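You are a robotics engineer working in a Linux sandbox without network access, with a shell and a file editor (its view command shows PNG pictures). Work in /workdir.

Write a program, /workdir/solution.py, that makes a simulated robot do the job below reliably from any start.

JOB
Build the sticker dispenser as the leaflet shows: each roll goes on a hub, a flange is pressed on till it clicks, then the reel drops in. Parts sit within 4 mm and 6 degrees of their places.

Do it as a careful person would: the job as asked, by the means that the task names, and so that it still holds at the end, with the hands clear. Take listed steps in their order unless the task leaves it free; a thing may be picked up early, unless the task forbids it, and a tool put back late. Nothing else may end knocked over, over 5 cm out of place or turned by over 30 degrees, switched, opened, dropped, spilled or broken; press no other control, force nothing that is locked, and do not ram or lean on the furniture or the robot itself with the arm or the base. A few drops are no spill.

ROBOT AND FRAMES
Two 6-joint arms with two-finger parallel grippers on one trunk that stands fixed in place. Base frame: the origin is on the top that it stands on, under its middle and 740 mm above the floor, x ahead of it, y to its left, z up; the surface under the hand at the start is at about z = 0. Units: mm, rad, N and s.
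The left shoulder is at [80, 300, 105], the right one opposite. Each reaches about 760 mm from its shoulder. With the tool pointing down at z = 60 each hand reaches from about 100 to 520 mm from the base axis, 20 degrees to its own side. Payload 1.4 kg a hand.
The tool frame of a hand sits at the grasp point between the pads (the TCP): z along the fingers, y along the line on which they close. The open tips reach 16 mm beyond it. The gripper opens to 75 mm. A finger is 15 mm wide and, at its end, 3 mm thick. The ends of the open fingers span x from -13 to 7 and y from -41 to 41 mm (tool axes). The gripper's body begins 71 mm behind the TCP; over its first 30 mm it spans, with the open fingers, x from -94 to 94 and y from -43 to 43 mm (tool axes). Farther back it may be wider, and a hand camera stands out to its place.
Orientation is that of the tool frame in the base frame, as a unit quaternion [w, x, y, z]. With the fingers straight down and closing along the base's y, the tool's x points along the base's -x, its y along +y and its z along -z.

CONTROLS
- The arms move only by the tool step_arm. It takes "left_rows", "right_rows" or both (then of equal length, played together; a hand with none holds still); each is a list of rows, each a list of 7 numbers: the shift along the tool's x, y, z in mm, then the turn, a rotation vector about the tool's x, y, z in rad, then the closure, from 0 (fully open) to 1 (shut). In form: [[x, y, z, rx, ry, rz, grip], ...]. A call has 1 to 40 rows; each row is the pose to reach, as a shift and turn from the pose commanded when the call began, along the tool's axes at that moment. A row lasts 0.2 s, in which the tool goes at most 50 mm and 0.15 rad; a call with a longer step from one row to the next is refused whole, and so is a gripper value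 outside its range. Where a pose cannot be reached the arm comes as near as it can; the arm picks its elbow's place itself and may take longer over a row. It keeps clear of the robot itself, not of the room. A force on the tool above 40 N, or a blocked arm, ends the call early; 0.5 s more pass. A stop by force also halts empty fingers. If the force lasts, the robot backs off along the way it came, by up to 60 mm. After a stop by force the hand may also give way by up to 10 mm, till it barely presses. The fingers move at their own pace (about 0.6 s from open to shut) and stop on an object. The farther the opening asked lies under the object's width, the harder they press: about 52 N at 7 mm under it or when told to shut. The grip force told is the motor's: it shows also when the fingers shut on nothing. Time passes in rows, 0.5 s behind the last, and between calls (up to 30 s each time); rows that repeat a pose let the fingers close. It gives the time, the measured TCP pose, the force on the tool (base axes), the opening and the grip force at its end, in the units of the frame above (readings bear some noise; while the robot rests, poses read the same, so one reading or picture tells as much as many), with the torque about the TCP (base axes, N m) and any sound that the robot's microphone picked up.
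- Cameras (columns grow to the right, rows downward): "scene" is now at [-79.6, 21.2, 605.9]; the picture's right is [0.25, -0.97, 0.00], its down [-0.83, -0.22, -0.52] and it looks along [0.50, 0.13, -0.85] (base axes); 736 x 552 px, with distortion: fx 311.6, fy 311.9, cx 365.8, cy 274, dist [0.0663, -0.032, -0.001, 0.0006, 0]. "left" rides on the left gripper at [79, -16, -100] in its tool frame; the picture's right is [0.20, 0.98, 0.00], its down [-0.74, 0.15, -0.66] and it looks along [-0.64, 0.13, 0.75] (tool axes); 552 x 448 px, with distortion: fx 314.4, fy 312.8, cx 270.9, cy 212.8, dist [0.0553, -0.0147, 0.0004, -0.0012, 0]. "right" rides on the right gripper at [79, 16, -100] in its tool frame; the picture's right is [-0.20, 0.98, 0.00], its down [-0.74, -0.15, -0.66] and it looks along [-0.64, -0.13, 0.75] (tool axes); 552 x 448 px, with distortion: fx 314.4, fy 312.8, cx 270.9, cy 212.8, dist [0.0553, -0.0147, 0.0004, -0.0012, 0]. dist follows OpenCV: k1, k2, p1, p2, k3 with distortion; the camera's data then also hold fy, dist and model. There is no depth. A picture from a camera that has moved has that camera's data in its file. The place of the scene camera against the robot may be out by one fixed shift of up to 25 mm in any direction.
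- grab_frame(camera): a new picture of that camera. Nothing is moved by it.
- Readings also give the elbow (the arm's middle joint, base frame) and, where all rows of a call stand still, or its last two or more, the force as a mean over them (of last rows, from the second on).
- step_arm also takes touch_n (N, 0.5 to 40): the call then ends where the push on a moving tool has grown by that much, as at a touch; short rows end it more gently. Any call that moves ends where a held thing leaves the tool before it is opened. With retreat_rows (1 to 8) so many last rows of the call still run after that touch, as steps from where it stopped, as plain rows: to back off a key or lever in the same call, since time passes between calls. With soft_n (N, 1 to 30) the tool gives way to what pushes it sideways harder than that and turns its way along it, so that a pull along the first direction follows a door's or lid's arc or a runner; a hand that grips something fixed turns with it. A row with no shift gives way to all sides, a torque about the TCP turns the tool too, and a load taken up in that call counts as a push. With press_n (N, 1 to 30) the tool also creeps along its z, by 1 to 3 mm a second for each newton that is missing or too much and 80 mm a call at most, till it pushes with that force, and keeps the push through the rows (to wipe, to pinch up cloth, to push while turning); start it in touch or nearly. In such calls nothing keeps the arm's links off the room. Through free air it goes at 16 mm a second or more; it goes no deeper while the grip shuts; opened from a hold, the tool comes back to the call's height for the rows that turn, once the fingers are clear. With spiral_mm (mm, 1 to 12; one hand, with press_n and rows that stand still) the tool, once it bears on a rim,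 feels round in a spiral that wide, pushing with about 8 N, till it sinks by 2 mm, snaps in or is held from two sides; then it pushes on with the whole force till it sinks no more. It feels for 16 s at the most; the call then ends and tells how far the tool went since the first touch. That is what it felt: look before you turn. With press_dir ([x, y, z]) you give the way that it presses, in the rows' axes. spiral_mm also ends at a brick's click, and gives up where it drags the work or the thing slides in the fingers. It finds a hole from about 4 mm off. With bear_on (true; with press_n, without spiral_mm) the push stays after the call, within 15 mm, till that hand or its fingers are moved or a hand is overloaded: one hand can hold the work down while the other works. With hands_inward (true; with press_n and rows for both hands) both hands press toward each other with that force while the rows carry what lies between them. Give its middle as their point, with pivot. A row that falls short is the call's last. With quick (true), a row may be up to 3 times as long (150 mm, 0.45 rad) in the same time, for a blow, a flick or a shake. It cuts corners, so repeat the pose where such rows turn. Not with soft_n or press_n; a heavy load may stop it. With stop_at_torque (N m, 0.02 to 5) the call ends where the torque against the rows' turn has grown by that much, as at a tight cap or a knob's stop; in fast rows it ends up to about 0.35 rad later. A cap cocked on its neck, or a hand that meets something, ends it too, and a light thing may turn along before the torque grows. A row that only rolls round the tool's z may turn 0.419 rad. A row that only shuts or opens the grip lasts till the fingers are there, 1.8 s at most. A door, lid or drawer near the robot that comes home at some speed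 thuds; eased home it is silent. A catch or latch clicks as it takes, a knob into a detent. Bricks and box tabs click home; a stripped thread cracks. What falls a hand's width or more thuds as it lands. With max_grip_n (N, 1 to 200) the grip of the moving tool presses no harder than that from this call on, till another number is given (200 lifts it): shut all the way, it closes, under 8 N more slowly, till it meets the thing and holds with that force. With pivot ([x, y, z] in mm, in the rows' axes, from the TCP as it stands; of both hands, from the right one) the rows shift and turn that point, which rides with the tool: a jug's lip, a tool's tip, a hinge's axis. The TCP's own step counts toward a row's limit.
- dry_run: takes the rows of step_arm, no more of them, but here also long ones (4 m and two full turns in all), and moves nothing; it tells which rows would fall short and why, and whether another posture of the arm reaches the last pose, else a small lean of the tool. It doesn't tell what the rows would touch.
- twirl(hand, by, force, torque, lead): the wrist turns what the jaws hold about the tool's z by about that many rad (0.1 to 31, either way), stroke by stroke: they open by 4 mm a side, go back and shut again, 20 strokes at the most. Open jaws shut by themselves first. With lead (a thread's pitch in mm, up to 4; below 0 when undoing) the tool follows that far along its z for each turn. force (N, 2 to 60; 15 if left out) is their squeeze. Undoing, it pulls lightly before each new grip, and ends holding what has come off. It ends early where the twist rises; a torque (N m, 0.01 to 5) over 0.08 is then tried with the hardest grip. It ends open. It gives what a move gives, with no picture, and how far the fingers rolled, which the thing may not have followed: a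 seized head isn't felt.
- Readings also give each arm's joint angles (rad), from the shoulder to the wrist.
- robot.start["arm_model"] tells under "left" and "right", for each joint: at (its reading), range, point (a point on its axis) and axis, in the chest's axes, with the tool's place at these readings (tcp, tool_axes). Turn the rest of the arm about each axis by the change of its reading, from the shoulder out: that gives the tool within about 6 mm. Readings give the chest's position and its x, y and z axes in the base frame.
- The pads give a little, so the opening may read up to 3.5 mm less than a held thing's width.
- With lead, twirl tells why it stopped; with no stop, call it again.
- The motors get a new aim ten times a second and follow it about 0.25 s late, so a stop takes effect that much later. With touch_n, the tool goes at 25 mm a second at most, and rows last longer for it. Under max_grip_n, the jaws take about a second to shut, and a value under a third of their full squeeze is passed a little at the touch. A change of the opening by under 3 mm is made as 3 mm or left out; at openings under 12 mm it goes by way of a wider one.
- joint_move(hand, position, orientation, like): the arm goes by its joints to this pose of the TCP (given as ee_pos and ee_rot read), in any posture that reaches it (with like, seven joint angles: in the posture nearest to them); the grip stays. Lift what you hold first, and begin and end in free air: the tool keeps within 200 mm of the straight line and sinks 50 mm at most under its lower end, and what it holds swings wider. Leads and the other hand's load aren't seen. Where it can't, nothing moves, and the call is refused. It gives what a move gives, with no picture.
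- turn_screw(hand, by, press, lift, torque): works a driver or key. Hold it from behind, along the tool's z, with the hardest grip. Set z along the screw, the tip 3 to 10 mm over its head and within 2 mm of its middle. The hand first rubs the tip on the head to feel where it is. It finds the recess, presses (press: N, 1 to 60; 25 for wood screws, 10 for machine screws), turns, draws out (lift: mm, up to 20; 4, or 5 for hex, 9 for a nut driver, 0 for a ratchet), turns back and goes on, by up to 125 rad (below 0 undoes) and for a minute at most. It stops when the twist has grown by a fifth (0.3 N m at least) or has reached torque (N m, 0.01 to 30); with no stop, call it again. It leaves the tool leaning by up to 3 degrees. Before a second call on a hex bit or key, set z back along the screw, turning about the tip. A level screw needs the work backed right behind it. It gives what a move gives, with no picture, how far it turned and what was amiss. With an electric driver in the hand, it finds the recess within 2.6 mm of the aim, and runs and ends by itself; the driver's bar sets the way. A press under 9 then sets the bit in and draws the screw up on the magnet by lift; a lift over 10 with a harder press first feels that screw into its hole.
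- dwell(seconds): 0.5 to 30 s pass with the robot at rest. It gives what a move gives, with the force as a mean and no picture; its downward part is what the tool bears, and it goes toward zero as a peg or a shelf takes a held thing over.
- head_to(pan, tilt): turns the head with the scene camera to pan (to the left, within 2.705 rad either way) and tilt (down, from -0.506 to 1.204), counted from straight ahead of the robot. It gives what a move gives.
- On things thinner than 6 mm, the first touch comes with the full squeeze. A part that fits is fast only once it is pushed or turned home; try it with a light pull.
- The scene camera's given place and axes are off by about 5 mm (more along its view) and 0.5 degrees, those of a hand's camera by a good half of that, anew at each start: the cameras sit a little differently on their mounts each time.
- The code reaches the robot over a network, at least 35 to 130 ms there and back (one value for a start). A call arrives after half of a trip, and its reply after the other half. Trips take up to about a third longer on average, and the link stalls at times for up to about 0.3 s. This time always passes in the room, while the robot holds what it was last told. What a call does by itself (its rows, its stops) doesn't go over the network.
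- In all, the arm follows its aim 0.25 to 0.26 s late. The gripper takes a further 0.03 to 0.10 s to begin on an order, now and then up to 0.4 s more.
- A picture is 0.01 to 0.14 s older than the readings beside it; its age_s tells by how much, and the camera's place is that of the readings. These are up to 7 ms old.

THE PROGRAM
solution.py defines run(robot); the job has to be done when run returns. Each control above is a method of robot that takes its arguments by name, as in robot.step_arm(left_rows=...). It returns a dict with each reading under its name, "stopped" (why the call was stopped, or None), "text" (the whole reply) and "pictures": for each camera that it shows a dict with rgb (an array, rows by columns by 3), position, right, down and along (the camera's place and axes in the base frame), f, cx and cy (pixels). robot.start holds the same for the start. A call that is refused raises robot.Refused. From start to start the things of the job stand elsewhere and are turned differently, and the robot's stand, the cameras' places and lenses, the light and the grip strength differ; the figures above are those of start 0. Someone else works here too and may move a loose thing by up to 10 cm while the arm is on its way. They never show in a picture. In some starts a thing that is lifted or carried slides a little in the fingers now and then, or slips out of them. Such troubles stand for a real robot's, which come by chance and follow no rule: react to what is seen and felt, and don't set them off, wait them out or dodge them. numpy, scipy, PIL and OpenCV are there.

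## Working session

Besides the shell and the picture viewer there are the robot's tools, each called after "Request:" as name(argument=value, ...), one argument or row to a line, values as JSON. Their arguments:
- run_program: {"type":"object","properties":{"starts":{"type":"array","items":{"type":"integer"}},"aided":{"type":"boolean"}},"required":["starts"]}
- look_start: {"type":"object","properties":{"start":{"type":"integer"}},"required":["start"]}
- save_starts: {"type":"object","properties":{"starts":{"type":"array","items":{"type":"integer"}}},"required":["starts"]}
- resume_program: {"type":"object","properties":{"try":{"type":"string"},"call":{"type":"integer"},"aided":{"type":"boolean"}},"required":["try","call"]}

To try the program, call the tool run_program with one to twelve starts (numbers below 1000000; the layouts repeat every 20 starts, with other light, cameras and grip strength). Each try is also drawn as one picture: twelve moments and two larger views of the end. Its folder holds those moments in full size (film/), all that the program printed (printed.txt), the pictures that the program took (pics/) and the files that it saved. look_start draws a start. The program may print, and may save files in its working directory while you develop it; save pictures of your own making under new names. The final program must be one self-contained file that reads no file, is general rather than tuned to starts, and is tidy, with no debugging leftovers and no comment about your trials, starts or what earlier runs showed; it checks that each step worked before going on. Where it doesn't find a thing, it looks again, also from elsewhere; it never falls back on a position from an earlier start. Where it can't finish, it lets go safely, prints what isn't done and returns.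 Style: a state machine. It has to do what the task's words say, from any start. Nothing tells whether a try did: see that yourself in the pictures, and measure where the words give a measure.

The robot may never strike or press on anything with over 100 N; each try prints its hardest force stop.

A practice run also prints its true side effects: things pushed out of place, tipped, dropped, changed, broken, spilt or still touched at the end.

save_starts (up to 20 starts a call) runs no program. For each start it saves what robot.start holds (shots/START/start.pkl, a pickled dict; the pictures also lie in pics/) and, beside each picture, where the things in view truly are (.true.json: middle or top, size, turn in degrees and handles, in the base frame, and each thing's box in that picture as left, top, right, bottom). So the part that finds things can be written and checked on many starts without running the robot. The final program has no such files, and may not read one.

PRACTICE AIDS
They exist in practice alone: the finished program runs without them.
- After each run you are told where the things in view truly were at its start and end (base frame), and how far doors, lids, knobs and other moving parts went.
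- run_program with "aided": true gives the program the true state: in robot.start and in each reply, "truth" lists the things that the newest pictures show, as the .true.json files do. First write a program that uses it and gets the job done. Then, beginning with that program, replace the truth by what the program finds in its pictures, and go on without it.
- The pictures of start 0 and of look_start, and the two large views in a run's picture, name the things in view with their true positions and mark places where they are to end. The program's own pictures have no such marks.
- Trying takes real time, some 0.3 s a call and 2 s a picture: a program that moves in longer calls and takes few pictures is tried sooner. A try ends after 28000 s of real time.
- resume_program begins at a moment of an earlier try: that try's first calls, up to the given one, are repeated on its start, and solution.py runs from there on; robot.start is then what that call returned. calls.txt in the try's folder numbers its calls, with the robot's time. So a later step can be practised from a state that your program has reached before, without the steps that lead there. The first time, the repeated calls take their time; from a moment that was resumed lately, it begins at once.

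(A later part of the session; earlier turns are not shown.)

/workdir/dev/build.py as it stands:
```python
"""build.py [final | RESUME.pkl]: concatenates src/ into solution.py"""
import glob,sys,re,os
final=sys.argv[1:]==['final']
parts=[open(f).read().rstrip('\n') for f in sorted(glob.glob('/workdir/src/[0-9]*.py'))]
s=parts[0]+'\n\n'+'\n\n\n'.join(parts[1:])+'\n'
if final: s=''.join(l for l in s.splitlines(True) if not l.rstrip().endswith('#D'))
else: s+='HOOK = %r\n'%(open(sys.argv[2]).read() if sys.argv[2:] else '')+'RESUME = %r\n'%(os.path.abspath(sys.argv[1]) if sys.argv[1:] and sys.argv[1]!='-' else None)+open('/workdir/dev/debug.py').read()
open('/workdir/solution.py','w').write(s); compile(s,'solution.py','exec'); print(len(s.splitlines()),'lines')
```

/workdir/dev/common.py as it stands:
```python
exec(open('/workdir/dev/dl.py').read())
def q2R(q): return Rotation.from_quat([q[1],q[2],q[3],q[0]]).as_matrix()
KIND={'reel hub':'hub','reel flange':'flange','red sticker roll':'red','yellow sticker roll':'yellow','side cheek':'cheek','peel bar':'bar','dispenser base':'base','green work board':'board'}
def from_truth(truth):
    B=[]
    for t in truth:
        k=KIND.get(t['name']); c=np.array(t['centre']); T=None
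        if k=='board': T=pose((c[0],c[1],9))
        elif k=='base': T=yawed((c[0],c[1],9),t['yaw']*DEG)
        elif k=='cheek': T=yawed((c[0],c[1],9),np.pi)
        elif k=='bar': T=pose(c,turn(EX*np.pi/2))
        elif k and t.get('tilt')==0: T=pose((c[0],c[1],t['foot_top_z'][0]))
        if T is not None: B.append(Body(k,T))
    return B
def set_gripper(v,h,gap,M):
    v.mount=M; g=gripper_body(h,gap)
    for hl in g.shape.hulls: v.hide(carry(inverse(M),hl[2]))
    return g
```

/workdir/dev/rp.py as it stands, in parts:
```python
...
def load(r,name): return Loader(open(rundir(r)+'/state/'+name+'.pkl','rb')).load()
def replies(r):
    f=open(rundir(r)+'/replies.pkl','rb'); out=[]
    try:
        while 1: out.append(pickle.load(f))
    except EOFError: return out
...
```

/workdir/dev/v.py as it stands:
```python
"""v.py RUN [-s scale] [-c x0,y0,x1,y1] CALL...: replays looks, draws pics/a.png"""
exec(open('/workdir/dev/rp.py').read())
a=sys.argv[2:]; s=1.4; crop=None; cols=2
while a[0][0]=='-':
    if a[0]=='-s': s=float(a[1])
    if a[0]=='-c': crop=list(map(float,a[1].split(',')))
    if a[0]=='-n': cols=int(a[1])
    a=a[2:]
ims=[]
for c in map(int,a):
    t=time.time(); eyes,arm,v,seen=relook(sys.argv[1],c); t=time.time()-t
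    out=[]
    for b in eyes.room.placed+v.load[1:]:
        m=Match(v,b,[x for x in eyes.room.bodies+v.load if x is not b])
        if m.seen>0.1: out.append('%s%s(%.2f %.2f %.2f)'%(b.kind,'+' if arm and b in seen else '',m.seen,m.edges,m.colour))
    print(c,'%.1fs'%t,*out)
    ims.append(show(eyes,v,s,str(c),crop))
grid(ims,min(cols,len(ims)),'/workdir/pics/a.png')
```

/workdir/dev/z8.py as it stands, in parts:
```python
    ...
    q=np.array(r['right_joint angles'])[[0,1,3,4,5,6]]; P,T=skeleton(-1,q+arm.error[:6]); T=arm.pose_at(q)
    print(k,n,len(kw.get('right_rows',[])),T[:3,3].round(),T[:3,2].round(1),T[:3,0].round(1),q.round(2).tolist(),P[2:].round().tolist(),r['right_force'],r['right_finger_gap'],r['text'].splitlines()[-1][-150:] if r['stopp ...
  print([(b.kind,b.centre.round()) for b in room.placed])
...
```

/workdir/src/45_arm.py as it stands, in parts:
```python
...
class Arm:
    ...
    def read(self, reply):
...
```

```bash
cd /workdir; cat src/75_plans.py src/80_job.py
```

```text
# ---------------------------------------------------------------- choosing what to do

def apart(thing, others):
    """How far across the table a part or a seat is from the nearest of some others."""
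    return min((np.linalg.norm((thing.T - other.T)[:2, 3]) for other in others), default=np.inf)


class Plan:
    """A leg that takes a part to a seat. Its cost includes that of the way on from there."""

    def __init__(self, leg, part, seat, onward=0.0):
        self.leg, self.arm, self.part, self.seat = leg, leg.arm, part, seat
        self.cost, self.troubles = leg.cost + seat.cost + onward, 0


class Planner:
    """Finds the next leg on the way of some part to some seat."""

    DETOUR = 20.0

    def __init__(self, room, hands, arms):
        self.room, self.hands, self.arms = room, hands, arms
        self.dead_ends = defaultdict(set)

    def source(self, part):
        """The station at which a part is taken where it is now, without the grasps to which no way leads."""
        station = self.hands.source(part)
        station.barred = self.dead_ends[part]
        return station

    def next_leg(self, parts, seats):
        """The best plan to whose part the arm finds a way, or None."""
        self.dead_ends.clear()
        for _ in range(12):
            plan = self.delivery(parts, seats)
            plan = self.unburdening(plan) or plan if plan else self.toppling(parts) or self.clearing(parts, seats)
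            if not plan or self.hands.way(plan.arm, PARKED, plan.arm.joints(plan.leg.take.hover)) is not None:
                return plan
            self.dead_ends[plan.part].add((plan.arm, plan.leg.grasp))
        return None

    def delivery(self, parts, seats):
        """A direct plan or, where there is none or it has gone wrong before, the cheapest of all."""
        plan = self.direct(parts, seats)
        if plan and not plan.arm.mishaps[plan.leg.grasp] and len(plan.arm.blind_spots) < 2:
            return plan
        plans = plan, self.relayed(parts, seats) or self.relayed(parts, seats, twice=True)
        return min(filter(None, plans), key=lambda plan: plan.cost, default=None)

    def direct(self, parts, seats):
        """The cheapest plan that brings one of the parts to one of the seats, or None."""
        best = None
        for part in parts:
            source = self.source(part)
            for seat in seats:
                limit = best.cost - seat.cost if best else np.inf
                leg = best_leg(self.arms, grasps_for(part), source, self.hands.target(part, seat), limit)
                best = Plan(leg, part, seat) if leg else best
        return best

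    def relayed(self, parts, seats, twice=False, avoid=()):
        """The first of the legs that lead to one of the seats by way of a rest, or of two rests; or None."""
        best = None
        for part in parts:
            def leg(start, end, spent=0.0):
                return best_leg(self.arms, grasps_for(part), start, end, best.cost - spent if best else np.inf)

            source, targets = self.source(part), [self.hands.target(part, seat) for seat in seats]
            targets = [target for target in targets if target.is_open(self.arms)]
            stops = self.rests_away(part, avoid) if targets and source.is_open(self.arms) else []
            stops.sort(key=lambda stop: np.linalg.norm(stop.T[:3, 3] - (part.centre + seats[0].T[:3, 3]) / 2))
            if twice:
                targets = [self.hands.target(part, stop) for stop in stops
                           if any(leg(self.hands.source(part, stop.T), target) for target in targets)]
            for k, stop in enumerate(stops):
                if best and k >= 32:
                    break
                first = leg(source, self.hands.target(part, stop), 4)
                onward = first and self.hands.source(part, stop.T)
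                for target in targets if first else ():
                    second = leg(onward, target, first.cost + stop.cost)
                    best = Plan(first, part, stop, second.cost) if second else best
        return best

    def rests_away(self, part, things):
        """The rests for a part that are well away from some parts and seats."""
        return [stop for stop in rests(self.room, part) if apart(stop, things) > 130]

    def unburdening(self, plan):
        """A plan that first takes away a hub that leans on another plan's part, to a block if it can; or None."""
        hubs, things = self.room.parts('hub'), [plan.part, plan.seat]
        blocks = [block for block in block_seats(self.room.board) if not any(map(block.holds, hubs))]
        for hub in hubs if plan.part.kind != 'hub' else ():
            if not hub.level and distance([plan.part], surface([hub])).min() < 2:
                onward = not hub.riders and (self.direct([hub], blocks) or self.relayed([hub], blocks, avoid=things))
                return onward or self.direct([hub], self.rests_away(hub, things))
        return None

    def toppling(self, parts):
        """A plan that turns an overturned flange well past its edge and lets it tip onto its face, or None."""
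        for part in [part for part in parts if part.kind == 'flange' and part.axis[2] < 0]:
            for tilt, up in ((65, 0), (70, 20), (70, 40), (75, 60)):
                plan = self.direct([part], rests(self.room, part, turn(EY * tilt * DEG), up))
                if plan:
                    return plan
        return None

    def clearing(self, parts, seats):
        """A plan that takes away a loose part that is in the way, or None."""
        things, holders = parts + seats, [seat.holder for seat in seats]
        loose = [body for body in self.room.placed
                 if body.kind != 'base' and body not in holders and apart(body, things) < 190]
        for body in sorted(loose, key=lambda body: apart(body, things)):
            self.room.placed.remove(body)
            others = [part for part in parts if part is not body]
            helps = self.direct(others, seats) or self.relayed(others, seats)
            self.room.placed.append(body)
            plan = helps and self.direct([body], self.rests_away(body, things))
            if plan:
                return plan
        return None

    def slides(self, part, obstacles):
        """Shifts of a part, along its axis or in eight directions from the base's, at which it only grazes things."""
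        points = surface([part]) + 4 * EZ
        least = np.minimum(distance(obstacles, points, 3), 0) - 3
        ways = [turn(EZ * k * np.pi / 4) @ base.T[:3, 0] for base in self.room.parts('base') for k in range(8)]
        ways += [unit(part.axis * [s, s, 0]) for s in (1, -1) if abs(part.axis[2]) < 0.5]
        for length in range(5, 121, 5):
            ways = [way for way in ways if (distance(obstacles, points + way * length, 3) > least).all()]
            yield from (way * length for way in ways if length in (25, 45, 70, 95, 120))

    def nudge(self, parts):
        """A push, rather short than long, that slides one of the parts to where it is easiest to take; or None."""
        best = None
        for part in [part for part in parts if not part.snug]:
            obstacles = self.hands.obstacles(part) + self.room.posts
            limit = self.source(part).least_cost(self.arms, 15) - 2
            for shift in self.slides(part, obstacles):
                options = [nudge for arm in self.arms for nudge in nudges(self.room, arm, part, shift, obstacles)]
                there, toll = self.room.resting(part, part.T[:3, :3], part.centre + shift), np.linalg.norm(shift) / 25
                cost = toll + self.hands.source(part, there.T).least_cost(self.arms, limit) if options else np.inf
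                if cost < limit:
                    best, limit = min(options, key=lambda nudge: nudge.cost), cost
        return best

    def workplace(self, base, colour):
        """The bare hub and the block with which a reel is made most easily."""
        def cost(parts, seat):
            plan = self.direct(parts, [seat])
            return plan.cost if plan else self.DETOUR

        def setting_up(hub, block):
            plan = self.direct([hub], [block]) or self.relayed([hub], [block])
            return plan.cost if plan else 2 * self.DETOUR

        options, hubs = [], self.room.parts('hub')
        for block in block_seats(self.room.board):
            there = [hub for hub in hubs if block.holds(hub)]
            for hub in [hub for hub in there or hubs if not hub.riders]:
                total, T = 0 if there else setting_up(hub, block), hub.T
                hub.move(block.T)
                total += cost(self.room.parts(colour), roll_seat(hub)) + cost(self.room.parts('flange'), flange_seat(hub))
                hub.riders = [Body(colour, roll_seat(hub).T), Body('flange', flange_seat(hub).T)]
                total += cost([hub], reel_seat(base, colour))
                hub.riders = []
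                hub.move(T)
                options.append((total, hub, block))
        note('workplaces', np.array([o[0] for o in options]))  #D
        return min(options, key=lambda option: option[0], default=(0, None, None))[1:]
# ---------------------------------------------------------------- the job

class Job:
    """The state machine. Each state does one thing and returns the name of the next.

    survey -> decide -> plan -> take -> bring -> insert (-> press) -> release -> verify -> decide ... -> check -> finish.
    decide picks the leaflet's first step that is not done. A missing part leads to search, one that
    cannot be taken to nudge, and trouble in any state to recover.
    """

    PATIENCE = 120

    def __init__(self, robot):
        self.robot, self.room = robot, Room()
        self.arms = [Arm(robot, name) for name in SIDE]
        self.eyes = Eyes(robot, self.room, self.arms)
        self.hands = Hands(self.room, self.eyes, self.arms)
        self.planner = Planner(self.room, self.hands, self.arms)
        self.state, self.step, self.effort = 'survey', 'the base', Counter()
        self.parts, self.seats, self.current, self.workplace = [], [], None, (None, None)
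        self.doubtful, self.checked = [], False

    def run(self):
        while self.state != 'done':
            checkpoint(self)  #D
            self.effort[self.step] += 1
            overdue = self.effort[self.step] - self.PATIENCE
            if overdue > 0 and not any(arm.load for arm in self.arms):
                self.state = 'finish'
            elif overdue > 20:
                self.state = 'lower'
            try:
                self.state = getattr(self, self.state)()
            except (Trouble, self.robot.Refused) as trouble:
                print('Trouble with %s: %s.' % (self.step, trouble))
                note('TROUBLE', trouble)  #D
                self.effort[self.step] += 3
                self.state = 'done' if self.state == 'finish' and overdue > 0 or overdue > 40 else 'recover'
        print('Not done: %s and the steps after it.' % self.step if self.step else 'The dispenser is built.')

    @property
    def base(self):
        return next(iter(self.room.parts('base')), None)

    def fitted(self, kind):
        return [body for body in members(self.room.parts('base')) if body.kind == kind]

    # -------- looking

    def survey(self):
        """Raises and parks the arms, finds the parts and lets each hand learn its errors."""
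        self.eyes.overview(self.robot.start['pictures']['scene'])
        for arm in self.arms:
            arm.drive([arm.q - SHOULDER * 0.33], 20)
        for arm in self.arms:
            self.hands.park(arm)
        self.room.reconsider(self.eyes.overview())
        self.look_around(lambda: not self.room.board)
        if not self.room.board:
            return 'finish'
        for arm, block in zip(self.arms, block_seats(self.room.board)[::-1]):
            for point in (block.T[:3, 3], self.base.T[:3, 3] if self.base else self.room.board.centre):
                self.hands.look_at(point + 20 * EZ, [arm])
        return 'search' if self.room.missing else 'decide'

    def look_around(self, needed):
        """Turns the head both ways for as long as is needed, and back."""
        pan, tilt = self.robot.start['head pan, tilt']
        for aside in (0.55, -0.55, 0) if needed() else ():
            if needed() or not aside:
                self.robot.head_to(pan=pan + aside, tilt=tilt)
                self.eyes.overview()

    def search(self):
        """Looks for missing parts: with the head turned both ways, then with the hands all round.

        A hub that is nowhere to be seen with its roll on has lost it.
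        """
        lacking = len(self.room.missing)
        for arm in self.arms:
            self.hands.park(arm)
        self.look_around(lambda: self.room.missing)
        spots = [(body.centre, self.arms) for body in self.room.missing if body.cov is not None]
        rings = (210, (80, 35)), (115, (70, 15)), (380, (60, 25, -10, -45)), (210, (-15, -70))
        spots += [(foot_of(arm.side) * [1, 1, 0] + turn(EZ * arm.side * heading * DEG) @ (reach, 0, 20), [arm])
                  for reach, headings in rings for arm in self.arms for heading in headings]
        for point, arms in spots:
            if self.room.missing:
                self.hands.look_at(point, arms)
        if len(self.room.missing) >= lacking:
            self.effort[self.step] += self.PATIENCE // 4
        for hub in [body for body in self.room.missing if body.riders]:
            while hub.riders:
                self.room.shed(hub)
        return 'decide'

    # -------- deciding

    def adopt(self):
        """Counts the parts that a hand's camera has seen on their seats as fitted; a flange has to click instead."""
        for part in list(self.room.placed):
            for seat in seats_for(self.room, part):
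                if part.inspected and part.kind != 'flange' and seat.holds(part):
                    self.room.attach(part, seat.holder)
                    break

    def decide(self):
        """Sets the parts and the seats of the first step that is not done."""
        self.adopt()
        self.eyes.overview()
        base, room = self.base, self.room
        if not base:
            return self.aim_at('the base', [], [])
        if len(self.fitted('cheek')) < 2:
            free = [seat for seat in cheek_seats(base) if not any(seat.holds(cheek, 15, 30) for cheek in base.riders)]
            return self.aim_at('cheek %d' % (3 - len(free)), room.parts('cheek'), free)
        for colour in ('yellow', 'red'):
            if not self.fitted(colour):
                return self.decide_reel(colour)
        if not self.fitted('bar'):
            return self.aim_at('the bar', room.parts('bar'), [bar_seat(base), bar_seat(base).let_go_higher(8)])
        return 'check'

    def decide_reel(self, colour):
        room, blocks = self.room, block_seats(self.room.board)
        hub = next((hub for hub in room.parts('hub') if hub.riders and hub.riders[0].kind == colour), None)
        if hub and len(hub.riders) == 2:
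            return self.aim_at('the %s reel' % colour, [hub], [reel_seat(self.base, colour)])
        if not hub:
            if self.workplace[0] not in room.placed or self.workplace[0].riders:
                self.workplace = self.planner.workplace(self.base, colour)
            hub, blocks = self.workplace[0], [self.workplace[1]]
        if not hub or not any(block.holds(hub) for block in blocks):
            return self.aim_at('the hub for the %s roll' % colour, [hub] * bool(hub), blocks)
        if not hub.riders:
            return self.aim_at('the %s roll' % colour, room.parts(colour), [roll_seat(hub)])
        return self.aim_at('the flange on the %s roll' % colour, room.parts('flange'), [flange_seat(hub)])

    def aim_at(self, step, parts, seats):
        for arm in self.arms if step != self.step else ():
            arm.mishaps, arm.blind_spots = Counter(), []
        self.step, self.parts, self.seats = step, parts, seats
        return 'plan' if parts else 'search'

    def plan(self):
        """Finds the next leg. Its part and its seat are looked at closely before it is begun."""
        self.current = self.planner.next_leg(self.parts, self.seats)
        involved = [self.current.part] if self.current else list(self.parts)
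        involved += [seat.holder for seat in self.seats if seat.holder is not self.room.board]
        unsure = [body for body in involved if not body.inspected]
        if unsure:
            self.hands.inspect(unsure[0], self.arms if not self.current or unsure[0] is not self.current.part
                               or unsure[0] in self.hands.in_vain else [self.current.arm])
            return 'decide'
        if not self.current:
            return 'nudge'
        p = self.current  #D
        note('PLAN', self.step, '|', p.part.kind, p.part.centre, p.arm.name, 'lean', p.leg.grasp.lean, 'cost', p.cost, 'to', p.seat.T[:3, 3], p.seat.holder.kind)  #D
        return 'take'

    # -------- doing

    def nudge(self):
        """Slides a part that cannot be taken where it lies; if that is not possible either, doubts all parts."""
        self.effort[self.step] += self.PATIENCE // 8
        nudge = self.planner.nudge(self.parts)
        if nudge:
            note('NUDGE', nudge.arm.name, nudge.part.kind, nudge.part.centre, nudge.shift, nudge.cost)  #D
            self.hands.slide(nudge)
            return 'decide'
        self.workplace = (None, None)
        for body in self.room.placed:
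            body.inspected = False
        raise Trouble('no way is found')

    def take(self):
        plan = self.current
        rise = self.hands.source(plan.part).rise
        if not self.hands.approach(plan.leg, plan.part):
            plan.arm.blind_spots.append(carry(plan.leg.take.hover, plan.arm.mount[:3, 3]))
            return 'decide'
        self.hands.grip(plan.arm, plan.part)
        self.hands.lift(plan.arm, rise)
        return 'bring'

    def bring(self):
        """Carries the load to its seat or, if that cannot be done as things are now, to a rest."""
        plan, holder = self.current, self.current.seat.holder
        if not self.room.is_sure_of(holder):
            self.eyes.overview()
            if holder in self.room.placed:
                self.hands.inspect(holder, [plan.arm])
        stance = self.hands.stance(plan.arm, plan.seat)
        if not self.room.is_sure_of(holder) or stance.T is None:
            return 'set_aside'
        return 'insert' if self.hands.bring(plan.arm, plan.seat, stance) else 'bring'

    def set_aside(self):
        """Makes a free place the goal of the load: one on which it stays put or, failing that, any."""
        plan = self.current
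        for attitude in (None, DOWN @ plan.part.T[:3, :3]):
            stances = [(self.hands.stance(plan.arm, rest).cost, rest) for rest in rests(self.room, plan.part, attitude)]
            cost, rest = min(stances, key=lambda entry: entry[0], default=(np.inf, None))
            if cost < np.inf:
                plan.seat = rest
                return 'bring'
        return 'lower'

    def lower(self):
        """The last resort with a load: however it is held, it is set down over a free place or where it is."""
        arm = self.current.arm
        if self.current.troubles < 8:
            self.hands.move_over_free_place(arm)
        arm.lower_load()
        self.hands.let_go(arm)
        return 'decide'

    def insert(self):
        plan = self.current
        if not self.hands.insert(plan.arm, plan.seat):
            plan.arm.mishaps[plan.leg.grasp] += 2
            return 'set_aside'
        in_the_air = self.hands.height(plan.arm, plan.seat) > 1.5
        return 'press' if (plan.seat.depth or in_the_air) and not plan.seat.fall else 'release'

    def press(self):
        self.hands.press(self.current.arm, self.current.seat)
        return 'release'

    def release(self):
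        """Lets go of the load. A flange that has clicked is from then on one with its hub."""
        plan, holder = self.current, self.current.seat.holder
        self.hands.let_go(plan.arm)
        plan.part.move(plan.seat.nearest(plan.part, plan.part.T))
        if holder is not self.room.board:
            holder.cov = holder.cov + holder.leeway(0.7, 0.4)
        if plan.seat.catch and plan.arm.clicked:
            self.room.attach(plan.part, holder)
        self.eyes.look(plan.arm)
        if plan.seat.depth and not plan.seat.holds(plan.part):
            plan.part.inspected = False
        self.doubtful = [plan.part]
        return 'verify'

    def verify(self):
        """Looks at parts till it is clear whether they are on their seats. One that seems just off is looked at again."""
        for part in self.doubtful:
            for arms in ([self.current.arm] if self.current else self.arms, self.arms):
                if any(seat.holds(part, 15, 20) and not seat.holds(part) for seat in seats_for(self.room, part)):
                    part.inspected = False
                if part in self.room.placed and not part.inspected:
                    self.hands.inspect(part, arms)
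            note('left', part.kind, part.inspected, part.snug, *[np.array(s.offset(part)) for s in seats_for(self.room, part)], truth(self.room, part))  #D
        return 'decide'

    def recover(self):
        """Gets the hands clear after trouble, forgets a load that has gone, and looks afresh."""
        reply, plan = self.robot.dwell(seconds=3), self.current
        for arm in self.arms:
            arm.read(reply)
        if plan:
            plan.troubles += 1
            plan.arm.mishaps[plan.leg.grasp] += 0.7 + 0.5 * plan.arm.mishaps[plan.leg.grasp]
        if plan and plan.arm.load:
            arm = plan.arm
            if 'pop' in arm.heard and len(arm.load.riders) == 2:
                self.room.shed(arm.load)
            if arm.gap < 1.2:
                self.room.missing.append(arm.forget_load())
            elif plan.troubles > 5 or abs(arm.gap - arm.grasp.width) > 6:
                return 'lower'
            else:
                self.hands.back_off(arm)
                return 'bring' if plan.troubles < 3 else 'set_aside'
        for arm in self.arms:
            self.hands.get_clear(arm)
            self.hands.park(arm)
        self.eyes.overview()
        return 'search' if self.room.missing else 'decide'

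    # -------- ending

    def check(self):
        """Doubts the reels and the bar once more, so that each has to be seen on its seat again."""
        if self.checked:
            self.step = None
            return 'finish'
        self.checked, self.doubtful = True, [part for part in self.base.riders if part.kind != 'cheek']
        for part in self.doubtful:
            self.room.detach(part, self.base)
        return 'verify'

    def finish(self):
        """Takes the hands away."""
        for arm in self.arms:
            self.hands.get_clear(arm)
            self.hands.park(arm)
        return 'done'


def run(robot):
    Job(robot).run()
```

```bash
cd /workdir; ls runs/055_start300014 | head; ls runs/055_start300014/state | sed -n 1,400p | awk '/01[6-8][0-9]/' | tr '\n' ' '; echo; sed -n 170,186p runs/055_start300014/calls.txt | cut -c1-260; cat dev/r.sh; cat dev/h_drop.py
```

```text
calls.txt
film
film.png
notes.txt
pics
printed.txt
replies.pkl
solution.py
state
job_bring0178.pkl job_decide0166.pkl job_plan0167.pkl job_recover0179.pkl job_release0163.pkl job_search0183.pkl job_take0167.pkl job_verify0166.pkl look0166.pkl look0169.pkl look0171.pkl look0173.pkl look0178.pkl over0167.pkl over0183.pkl over0185.pkl over0187.pkl over0189.pkl 
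170 280.6 s step_arm
171 280.7 s grab_frame
172 281.9 s step_arm
173 282.0 s grab_frame
174 284.0 s step_arm
175 285.2 s step_arm
176 287.4 s step_arm
177 289.7 s step_arm
178 289.8 s grab_frame
179 294.2 s step_arm
180 297.8 s dwell
181 302.8 s step_arm
182 303.6 s joint_move
183 303.7 s grab_frame
184 307.1 s head_to
185 307.2 s grab_frame
186 310.7 s head_to
#!/bin/bash
# r.sh RUN A B [width]: notes of calls A..B
awk -v a=$2 -v b=$3 '{n=substr($1,2)+0; if(n>=a&&n<=b) print}' $(ls -d /workdir/runs/$1* | head -1)/notes.txt | grep -v "travel\|== \(decide\|plan\|take\)" | cut -c1-${4:-150} | head -70
# test hook: lets the load fall now and then while it is lifted or carried
rng=np.random.default_rng(int(abs(job.arms[0].q).sum()*1e6+job.robot.start['pictures']['scene']['rgb'].sum()))
_grip,_drive=Hands.grip,Arm.drive
def grip(self,arm,part):
    _grip(self,arm,part)
    first=not DBG.setdefault('dropped',Counter())[job.step]
    arm.fate=rng.choice([0,1,1,1,1]) if rng.random()<(0.3 if first else 0.1) else None
Hands.grip=grip
def drive(self,corners,pace=30.0,**options):
    fate=getattr(self,'fate',None)
    if self.load and fate is not None and (fate==0 or pace>20):
        self.fate=None; DBG['dropped'][job.step]+=1
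        play=self.play; f=rng.uniform(0.5,1) if fate==0 else rng.uniform(0.1,0.9)
        def cut(path,**o):
            del self.play
            self.play(path[:1+int(f*len(path))]); note('DROP',job.step,self.load.kind,(self.T@self.load.T)[:3,3])
            self.set_gap(self.gap+8); self.set_gap(0); self.aim,self.anchored=self.q,False
            return 'dropped'
        self.play=cut
    return _drive(self,corners,pace,**options)
Arm.drive=drive
```

```bash
cd /workdir; dev/r.sh 055_start300014 166 182 220; python3 - <<'E'
import pickle
R=pickle.load(open('/workdir/runs/055_start300014/replies.pkl','rb'))
print(type(R),len(R))
import numpy as np
for k in range(174,181):
    r=R[k-1] if isinstance(R,list) else R[k]
    if isinstance(r,tuple):
        print(k,[type(x) for x in r]); 
        for x in r:
            if isinstance(x,dict) and 'text' in x: print(x['text'][:900])
    else: print(k, r.get('text','')[:900] if isinstance(r,dict) else r)
E
```

```text
[166 269s]   look 58 r [ 0.9 -0.1 -1. ] [-0.2  0.  -0.2] bBh
[166 269s] == verify (332/455)
[166 269s] left flange False False true [186.  -40.   73.5] err [ 0.5  0.3 -0.7]
[167 269s]   overview 59
[167 269s] PLAN the yellow reel | hub [336.2 -38.5  55. ] right lean 46 cost 14.52 to [175.   89.1   3. ] board
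[169 279s]   look 60 r [-0.3  3.3  5.1] [ 0.2 -0.3  0.1] bBh
[169 279s] take miss 36.0 [ 1.7 -2.5 -4. ] [-0.4  0.4  0. ]
[171 281s]   look 61 r [ 1.3 -0.9  0.9] [-0.1 -0.1 -0.2] h
[171 281s] take miss 22 [1.2 1.8 2.5] [ 0.4 -0.4  0.2]
[173 282s]   look 62 r [ 0.2 -0.5  0.5] [ 0.   0.  -0.2] bh
[173 282s] take miss 22 [-0.2  0.2 -0.6] [-0.  -0.1  0.2]
[175 285s] at grasp [-0.2 -0.5 -0.3]
[176 287s] gap 52.4 54 21.4
[178 290s]   look 63 r [-0.3 -0.3  1.3] [ 0.  -0.  -0.1] hbB hub[-2.1 -0.3  2.4]
[178 290s] == bring (353/481)
[179 294s] REPLY step_arm stopped in row 16 (right hand): the force on the tool passed its limit at 40 N (the readings are from after the stop); the commanded pose is now the measured one the left upper arm leant on some
[179 294s] TROUBLE the right arm was stopped: stopped in row 16 (right hand): the force on the tool passed its limit at 40 N (the readings are from after the stop); the commanded pose is now the measured one
[179 294s] == recover (365/494)
[180 298s] REPLY dwell None heard: thud
<class 'tuple'> 3Traceback (most recent call last):
  File "<stdin>", line 6, in <module>
IndexError: tuple index out of range
```

```bash
cd /workdir; python3 - <<'E'
import pickle
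R=pickle.load(open('/workdir/runs/055_start300014/replies.pkl','rb'))
print([ (type(x), len(x) if hasattr(x,'__len__') else x) for x in R])
E
sed -n 1,60p dev/rp.py
```

```text
[(<class 'str'>, 8), (<class 'dict'>, 1), (<class 'dict'>, 24)]
"""offline replay helpers"""
exec(open('/workdir/dev/common.py').read())
RESUME=None
_src=open('/workdir/dev/debug.py').read()
exec(_src[:_src.index('def checkpoint')])
def note(*a): print(*[round(float(x),2) if isinstance(x,(float,np.floating)) else x for x in a])
def checkpoint(j): pass
def rundir(r): return r if '/' in str(r) else sorted(glob.glob('/workdir/runs/%s*'%r))[0]
def picfiles(r):
    fs=sorted((f for f in glob.glob(rundir(r)+'/pics/*.png') if not os.path.basename(f).startswith('000')),key=lambda f:int(os.path.basename(f).split('_')[0]))
    return fs[-sum(x[0]=='grab_frame' for x in replies(r)):]
class Off:
    Refused=RuntimeError
    def __init__(s): s.pic=None
    def grab_frame(s,camera): return {'pictures':{camera:s.pic}}
DBG['robot']=Off()
def load(r,name): return Loader(open(rundir(r)+'/state/'+name+'.pkl','rb')).load()
def replies(r):
    f=open(rundir(r)+'/replies.pkl','rb'); out=[]
    try:
        while 1: out.append(pickle.load(f))
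    except EOFError: return out
VIEWS=[]
_init=View.__init__
def _spy(self,p): _init(self,p); VIEWS[:]=[self]
View.__init__=_spy
def relook(r,call,run=True):
    name=('look%04d' if os.path.exists(rundir(r)+'/state/look%04d.pkl'%call) else 'over%04d')%call
    eyes,arm,k=load(r,name); DBG['robot'].pic=loadpic(picfiles(r)[k-1])
    if not run: return eyes,arm
    seen=eyes.look(arm) if arm else eyes.overview()
    return eyes,arm,VIEWS[0],seen
def show(eyes,view,s=1.5,txt=None,crop=None):
    b=[x for x in eyes.room.bodies if x.kind!='leaflet']+view.load
    im=draw(view,Outline(view,b),s=s,extra=None)
    if crop: h,w=im.shape[:2]; im=im[int(crop[1]*h):int(crop[3]*h),int(crop[0]*w):int(crop[2]*w)].copy()
    if txt: cv2.putText(im,txt,(5,18),0,0.55,(0,255,255),2)
    return im
Body.score = 0.0
Planner.dead_ends = defaultdict(set)
Room.mirages = []
Arm.blind_spots = []
```

```bash
cd /workdir; python3 - <<'E'
exec(open('/workdir/dev/rp.py').read())
R=replies('055_start300014')
for k in (178,179,180):
    name,args,r=R[k-1]
    print(k,name,{a:(np.round(v[-1],2).tolist() if a.endswith('rows') else v) for a,v in args.items()}, len(args.get('right_rows',[])))
    print(r.get('text','')[:1500]); print()
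E
python3 dev/v.py 055_start300014 -s 1.1 -n 2 178 183 && echo ok
```

```text
178 grab_frame {'camera': 'right'} 0
taken

179 step_arm {'right_rows': [115.35, -155.14, 127.68, 0.66, -0.24, -1.76, 1.0]} 26
t: 294.2
left_ee_pos: [120.3, 573.7, 239.0]
left_ee_rot: [0.191, -0.605, 0.757, 0.156]
left_force: [0.7, 0.4, 0.1]
left_wrist_torque: [0.02, -0.01, -0.03]
left_finger_gap: 19.6
left_grip_force: 0.0
left_joint angles: [-1.351, -0.173, 0.0, 1.55, 1.264, 1.574, -0.002]
left_elbow: [54.0, 275.4, 364.8]
right_ee_pos: [251.6, 38.7, 149.6]
right_ee_rot: [-0.098, 0.097, 0.938, 0.319]
right_force: [4.3, 1.7, 1.8]
right_wrist_torque: [0.09, -0.02, 0.05]
right_finger_gap: 62.4
right_grip_force: 0.1
right_joint angles: [0.737, 0.166, 0.0, 1.761, 0.819, 1.002, 1.061]
right_elbow: [107.2, -257.0, 365.2]
right joints allow a turn about the tool's z of: [0.873, -3.316]
the left upper arm leant on something, up to 35 N
chest position: [-0.1, -0.0, 105.1]
chest axes: [[1.0, 0.0, 0.0], [0.0, 1.0, 0.0], [0.0, 0.0, 1.0]]
head pan, tilt: [0.34, 1.058]
heard: thud, thud, thud, thud
stops so far: 1, the hardest at 40 N
stopped in row 16 (right hand): the force on the tool passed its limit at 40 N (the readings are from after the stop); the commanded pose is now the measured one

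180 dwell {'seconds': 3} 0
t: 297.8
left_ee_pos: [120.1, 573.7, 239.0]
left_ee_rot: [0.191, -0.606, 0.756, 0.156]
left_force: [-0.5, 0.5, 0.8]
left_mean force: [-0.03, 0.07, 0.07]
left_wrist_torque: [-0.03, 0.0, 0.01]
left_finger_gap: 19.6
left_grip_force: 0.1
left_joint angles: [-1.351, -0.173, 0.0, 1.55, 1.264, 1.574, -0.002]
left_elbow: [55.1, 275.1, 365.0]
right_ee_pos: [247.7, 37.1, 146.8]
right_ee_rot: [-0.103, 0.101, 0.939, 0.312]
right_force: [0.7, 0.5, 0.5]
right_mean force: [0.63, 0.23, 0.07]
right_wrist_torque: [0.0, 0.01, 0.01]
right_finger_gap: 0.0
right_grip_force: 23.5
right_joint angles: [0.742, 0.168, 0.0, 1.766, 0.829, 1.005, 1.066]
right_elbow: [107.2, -257.0, 365.2]
chest position: [-0.1, -0.0, 105.1]
chest axes: [[1.0, 0.0, 0.0], [0.0, 1.0, 0.0], [0.0, 0.0, 1.0]]
head pan, tilt: [0.34, 1.058]
heard: thud
stops so far: 1, the hardest at 40 N

178 0.7s base+(0.17 0.83 0.76) bar+(0.18 0.52 0.77) hub+(1.00 0.76 0.98)
183 2.0s base(1.00 0.67 0.91) bar(1.00 0.35 0.97) red(1.00 0.88 0.78) hub(1.00 0.58 0.80)
ok
```

View /workdir/pics/a.png

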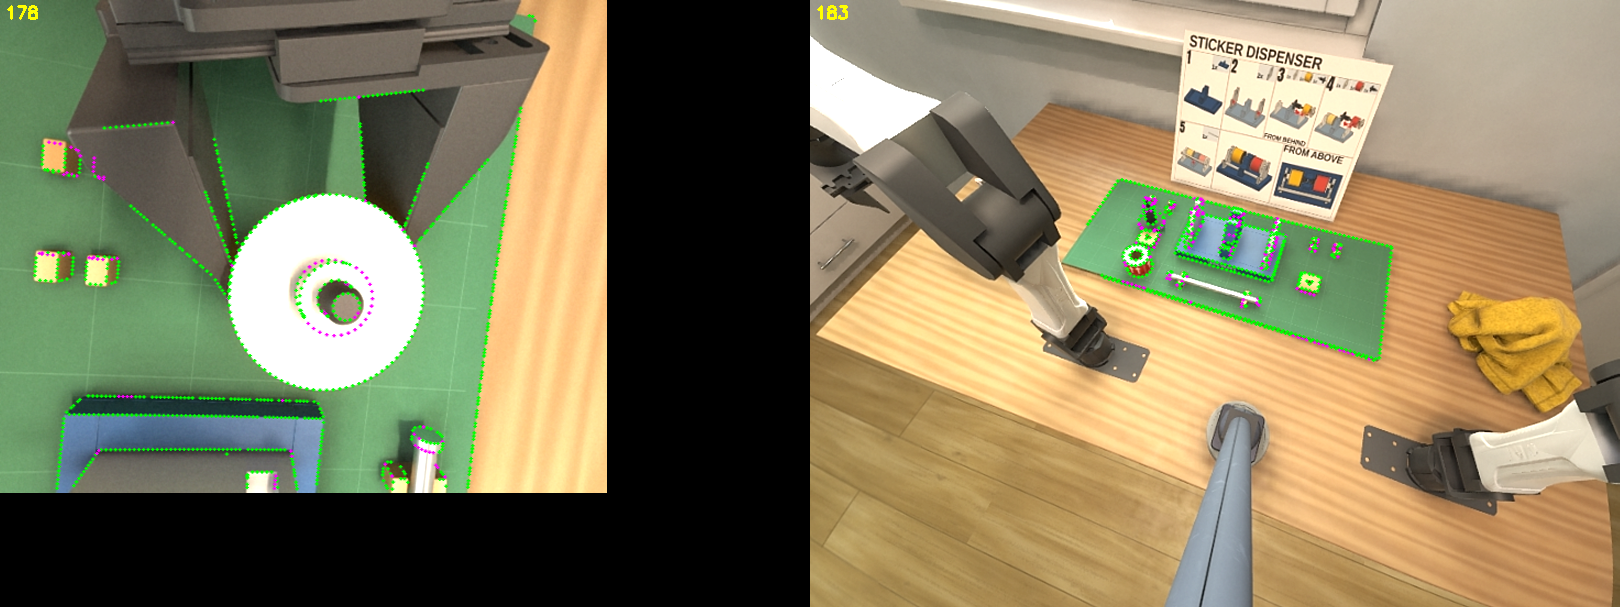

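```bash
cd /workdir; python3 dev/build.py final; python3 -m pyflakes solution.py 2>&1 | head; awk 'length>125' solution.py | wc -l; grep -n "note(\|checkpoint\|truth\|#D\|open(\|DBG\|pickle" solution.py | head; python3 - <<'E'
import ast,builtins,collections
src=open('/workdir/solution.py').read(); t=ast.parse(src)
defs=set(); uses=collections.Counter()
for n in ast.walk(t):
    if isinstance(n,(ast.FunctionDef,ast.ClassDef)): defs.add(n.name)
    if isinstance(n,ast.Name):
        if isinstance(n.ctx,ast.Load): uses[n.id]+=1
        else: defs.add(n.id)
    if isinstance(n,ast.Attribute):
        if isinstance(n.ctx,ast.Load): uses[n.attr]+=1
        else: defs.add(n.attr)
    if isinstance(n,ast.Constant) and isinstance(n.value,str): uses[n.value]+=1
    if isinstance(n,ast.alias): defs.add((n.asname or n.name).split('.')[0])
    if isinstance(n,ast.arg): defs.add(n.arg)
print('unused',sorted(d for d in defs if not uses[d]))
names={n.id for n in ast.walk(t) if isinstance(n,ast.Name) and isinstance(n.ctx,ast.Load)}
exc={n.name for n in ast.walk(t) if isinstance(n,ast.ExceptHandler)}
print('undefined',sorted(names-defs-set(dir(builtins))-exc))
E
```

```text
2676 lines
python3.13: No module named pyflakes
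0
1519:    def is_open(self, arms):
2278:            targets = [target for target in targets if target.is_open(self.arms)]
2279:            stops = self.rests_away(part, avoid) if targets and source.is_open(self.arms) else []
unused ['_', '__init__', '__len__']
undefined []
```

Request:
run_program(
  starts=[640001],
)

```text
start 640001: the program ran to its end; ended at 514 s after 332 calls; force stops 0; side effects: none; picture: runs/056_start640001/film.png
truly, at the start (base frame, mm): dispenser base middle [374.0, 102.0, 52.0], turned 91.0 degrees; side cheek middle [440.0, 330.0, 49.0], turned -180.0 degrees; reel hub middle [389.0, 289.0, 46.0], turned 174.0 degrees; yellow sticker roll middle [406.0, -226.0, 27.0], turned 24.0 degrees; side cheek middle [440.0, -70.0, 49.0], turned 180.0 degrees; reel hub middle [377.0, -88.0, 53.0], turned -8.0 degrees; red sticker roll middle [414.0, 424.0, 30.0], turned -99.0 degrees; peel bar middle [254.0, 130.0, 23.0], turned -90.0 degrees; reel flange middle [269.0, 525.0, 6.0], turned 16.0 degrees; reel flange middle [88.0, -125.0, 6.0], turned 152.0 degrees; yellow t-shirt middle [329.0, -428.0, 32.0], its own corners (two of the hem, then the upper outer ends) [[325.0, -349.0, 1.0], [333.0, -421.0, 1.0], [231.0, -477.0, 1.0], [406.0, -373.0, 1.0]], the middle of its top edge [307.0, -512.0, 5.0], 20% lying open; green work board middle [355.0, 130.0, 12.0], turned -90.0 degrees; sticker dispenser leaflet middle [613.0, 163.0, 133.0], turned -89.0 degrees; duster middle [282.0, 695.0, 20.0], its own corners [[341.0, 718.0, 1.0], [401.0, 663.0, 24.0], [206.0, 648.0, 1.0], [282.0, 795.0, 1.0]], 23% lying open
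truly, at the end (base frame, mm): dispenser base middle [374.0, 102.0, 52.0], turned 91.0 degrees; side cheek middle [373.0, 189.0, 55.0], turned 91.0 degrees; reel hub middle [356.0, 149.0, 74.0], turned 1.0 degrees; yellow sticker roll middle [356.0, 55.0, 73.0], turned 1.0 degrees; side cheek middle [375.0, 15.0, 55.0], turned 90.0 degrees; reel hub middle [356.0, 54.0, 74.0], turned -179.0 degrees; red sticker roll middle [355.0, 150.0, 73.0], turned 1.0 degrees; peel bar middle [404.0, 103.0, 49.0], turned -89.0 degrees; reel flange middle [355.0, 177.0, 74.0], turned -179.0 degrees; reel flange middle [356.0, 26.0, 74.0], turned 1.0 degrees; yellow t-shirt middle [329.0, -428.0, 32.0], its own corners (two of the hem, then the upper outer ends) [[325.0, -349.0, 1.0], [333.0, -421.0, 1.0], [231.0, -477.0, 1.0], [406.0, -373.0, 1.0]], the middle of its top edge [307.0, -512.0, 5.0], 20% lying open
The dispenser is built.
```

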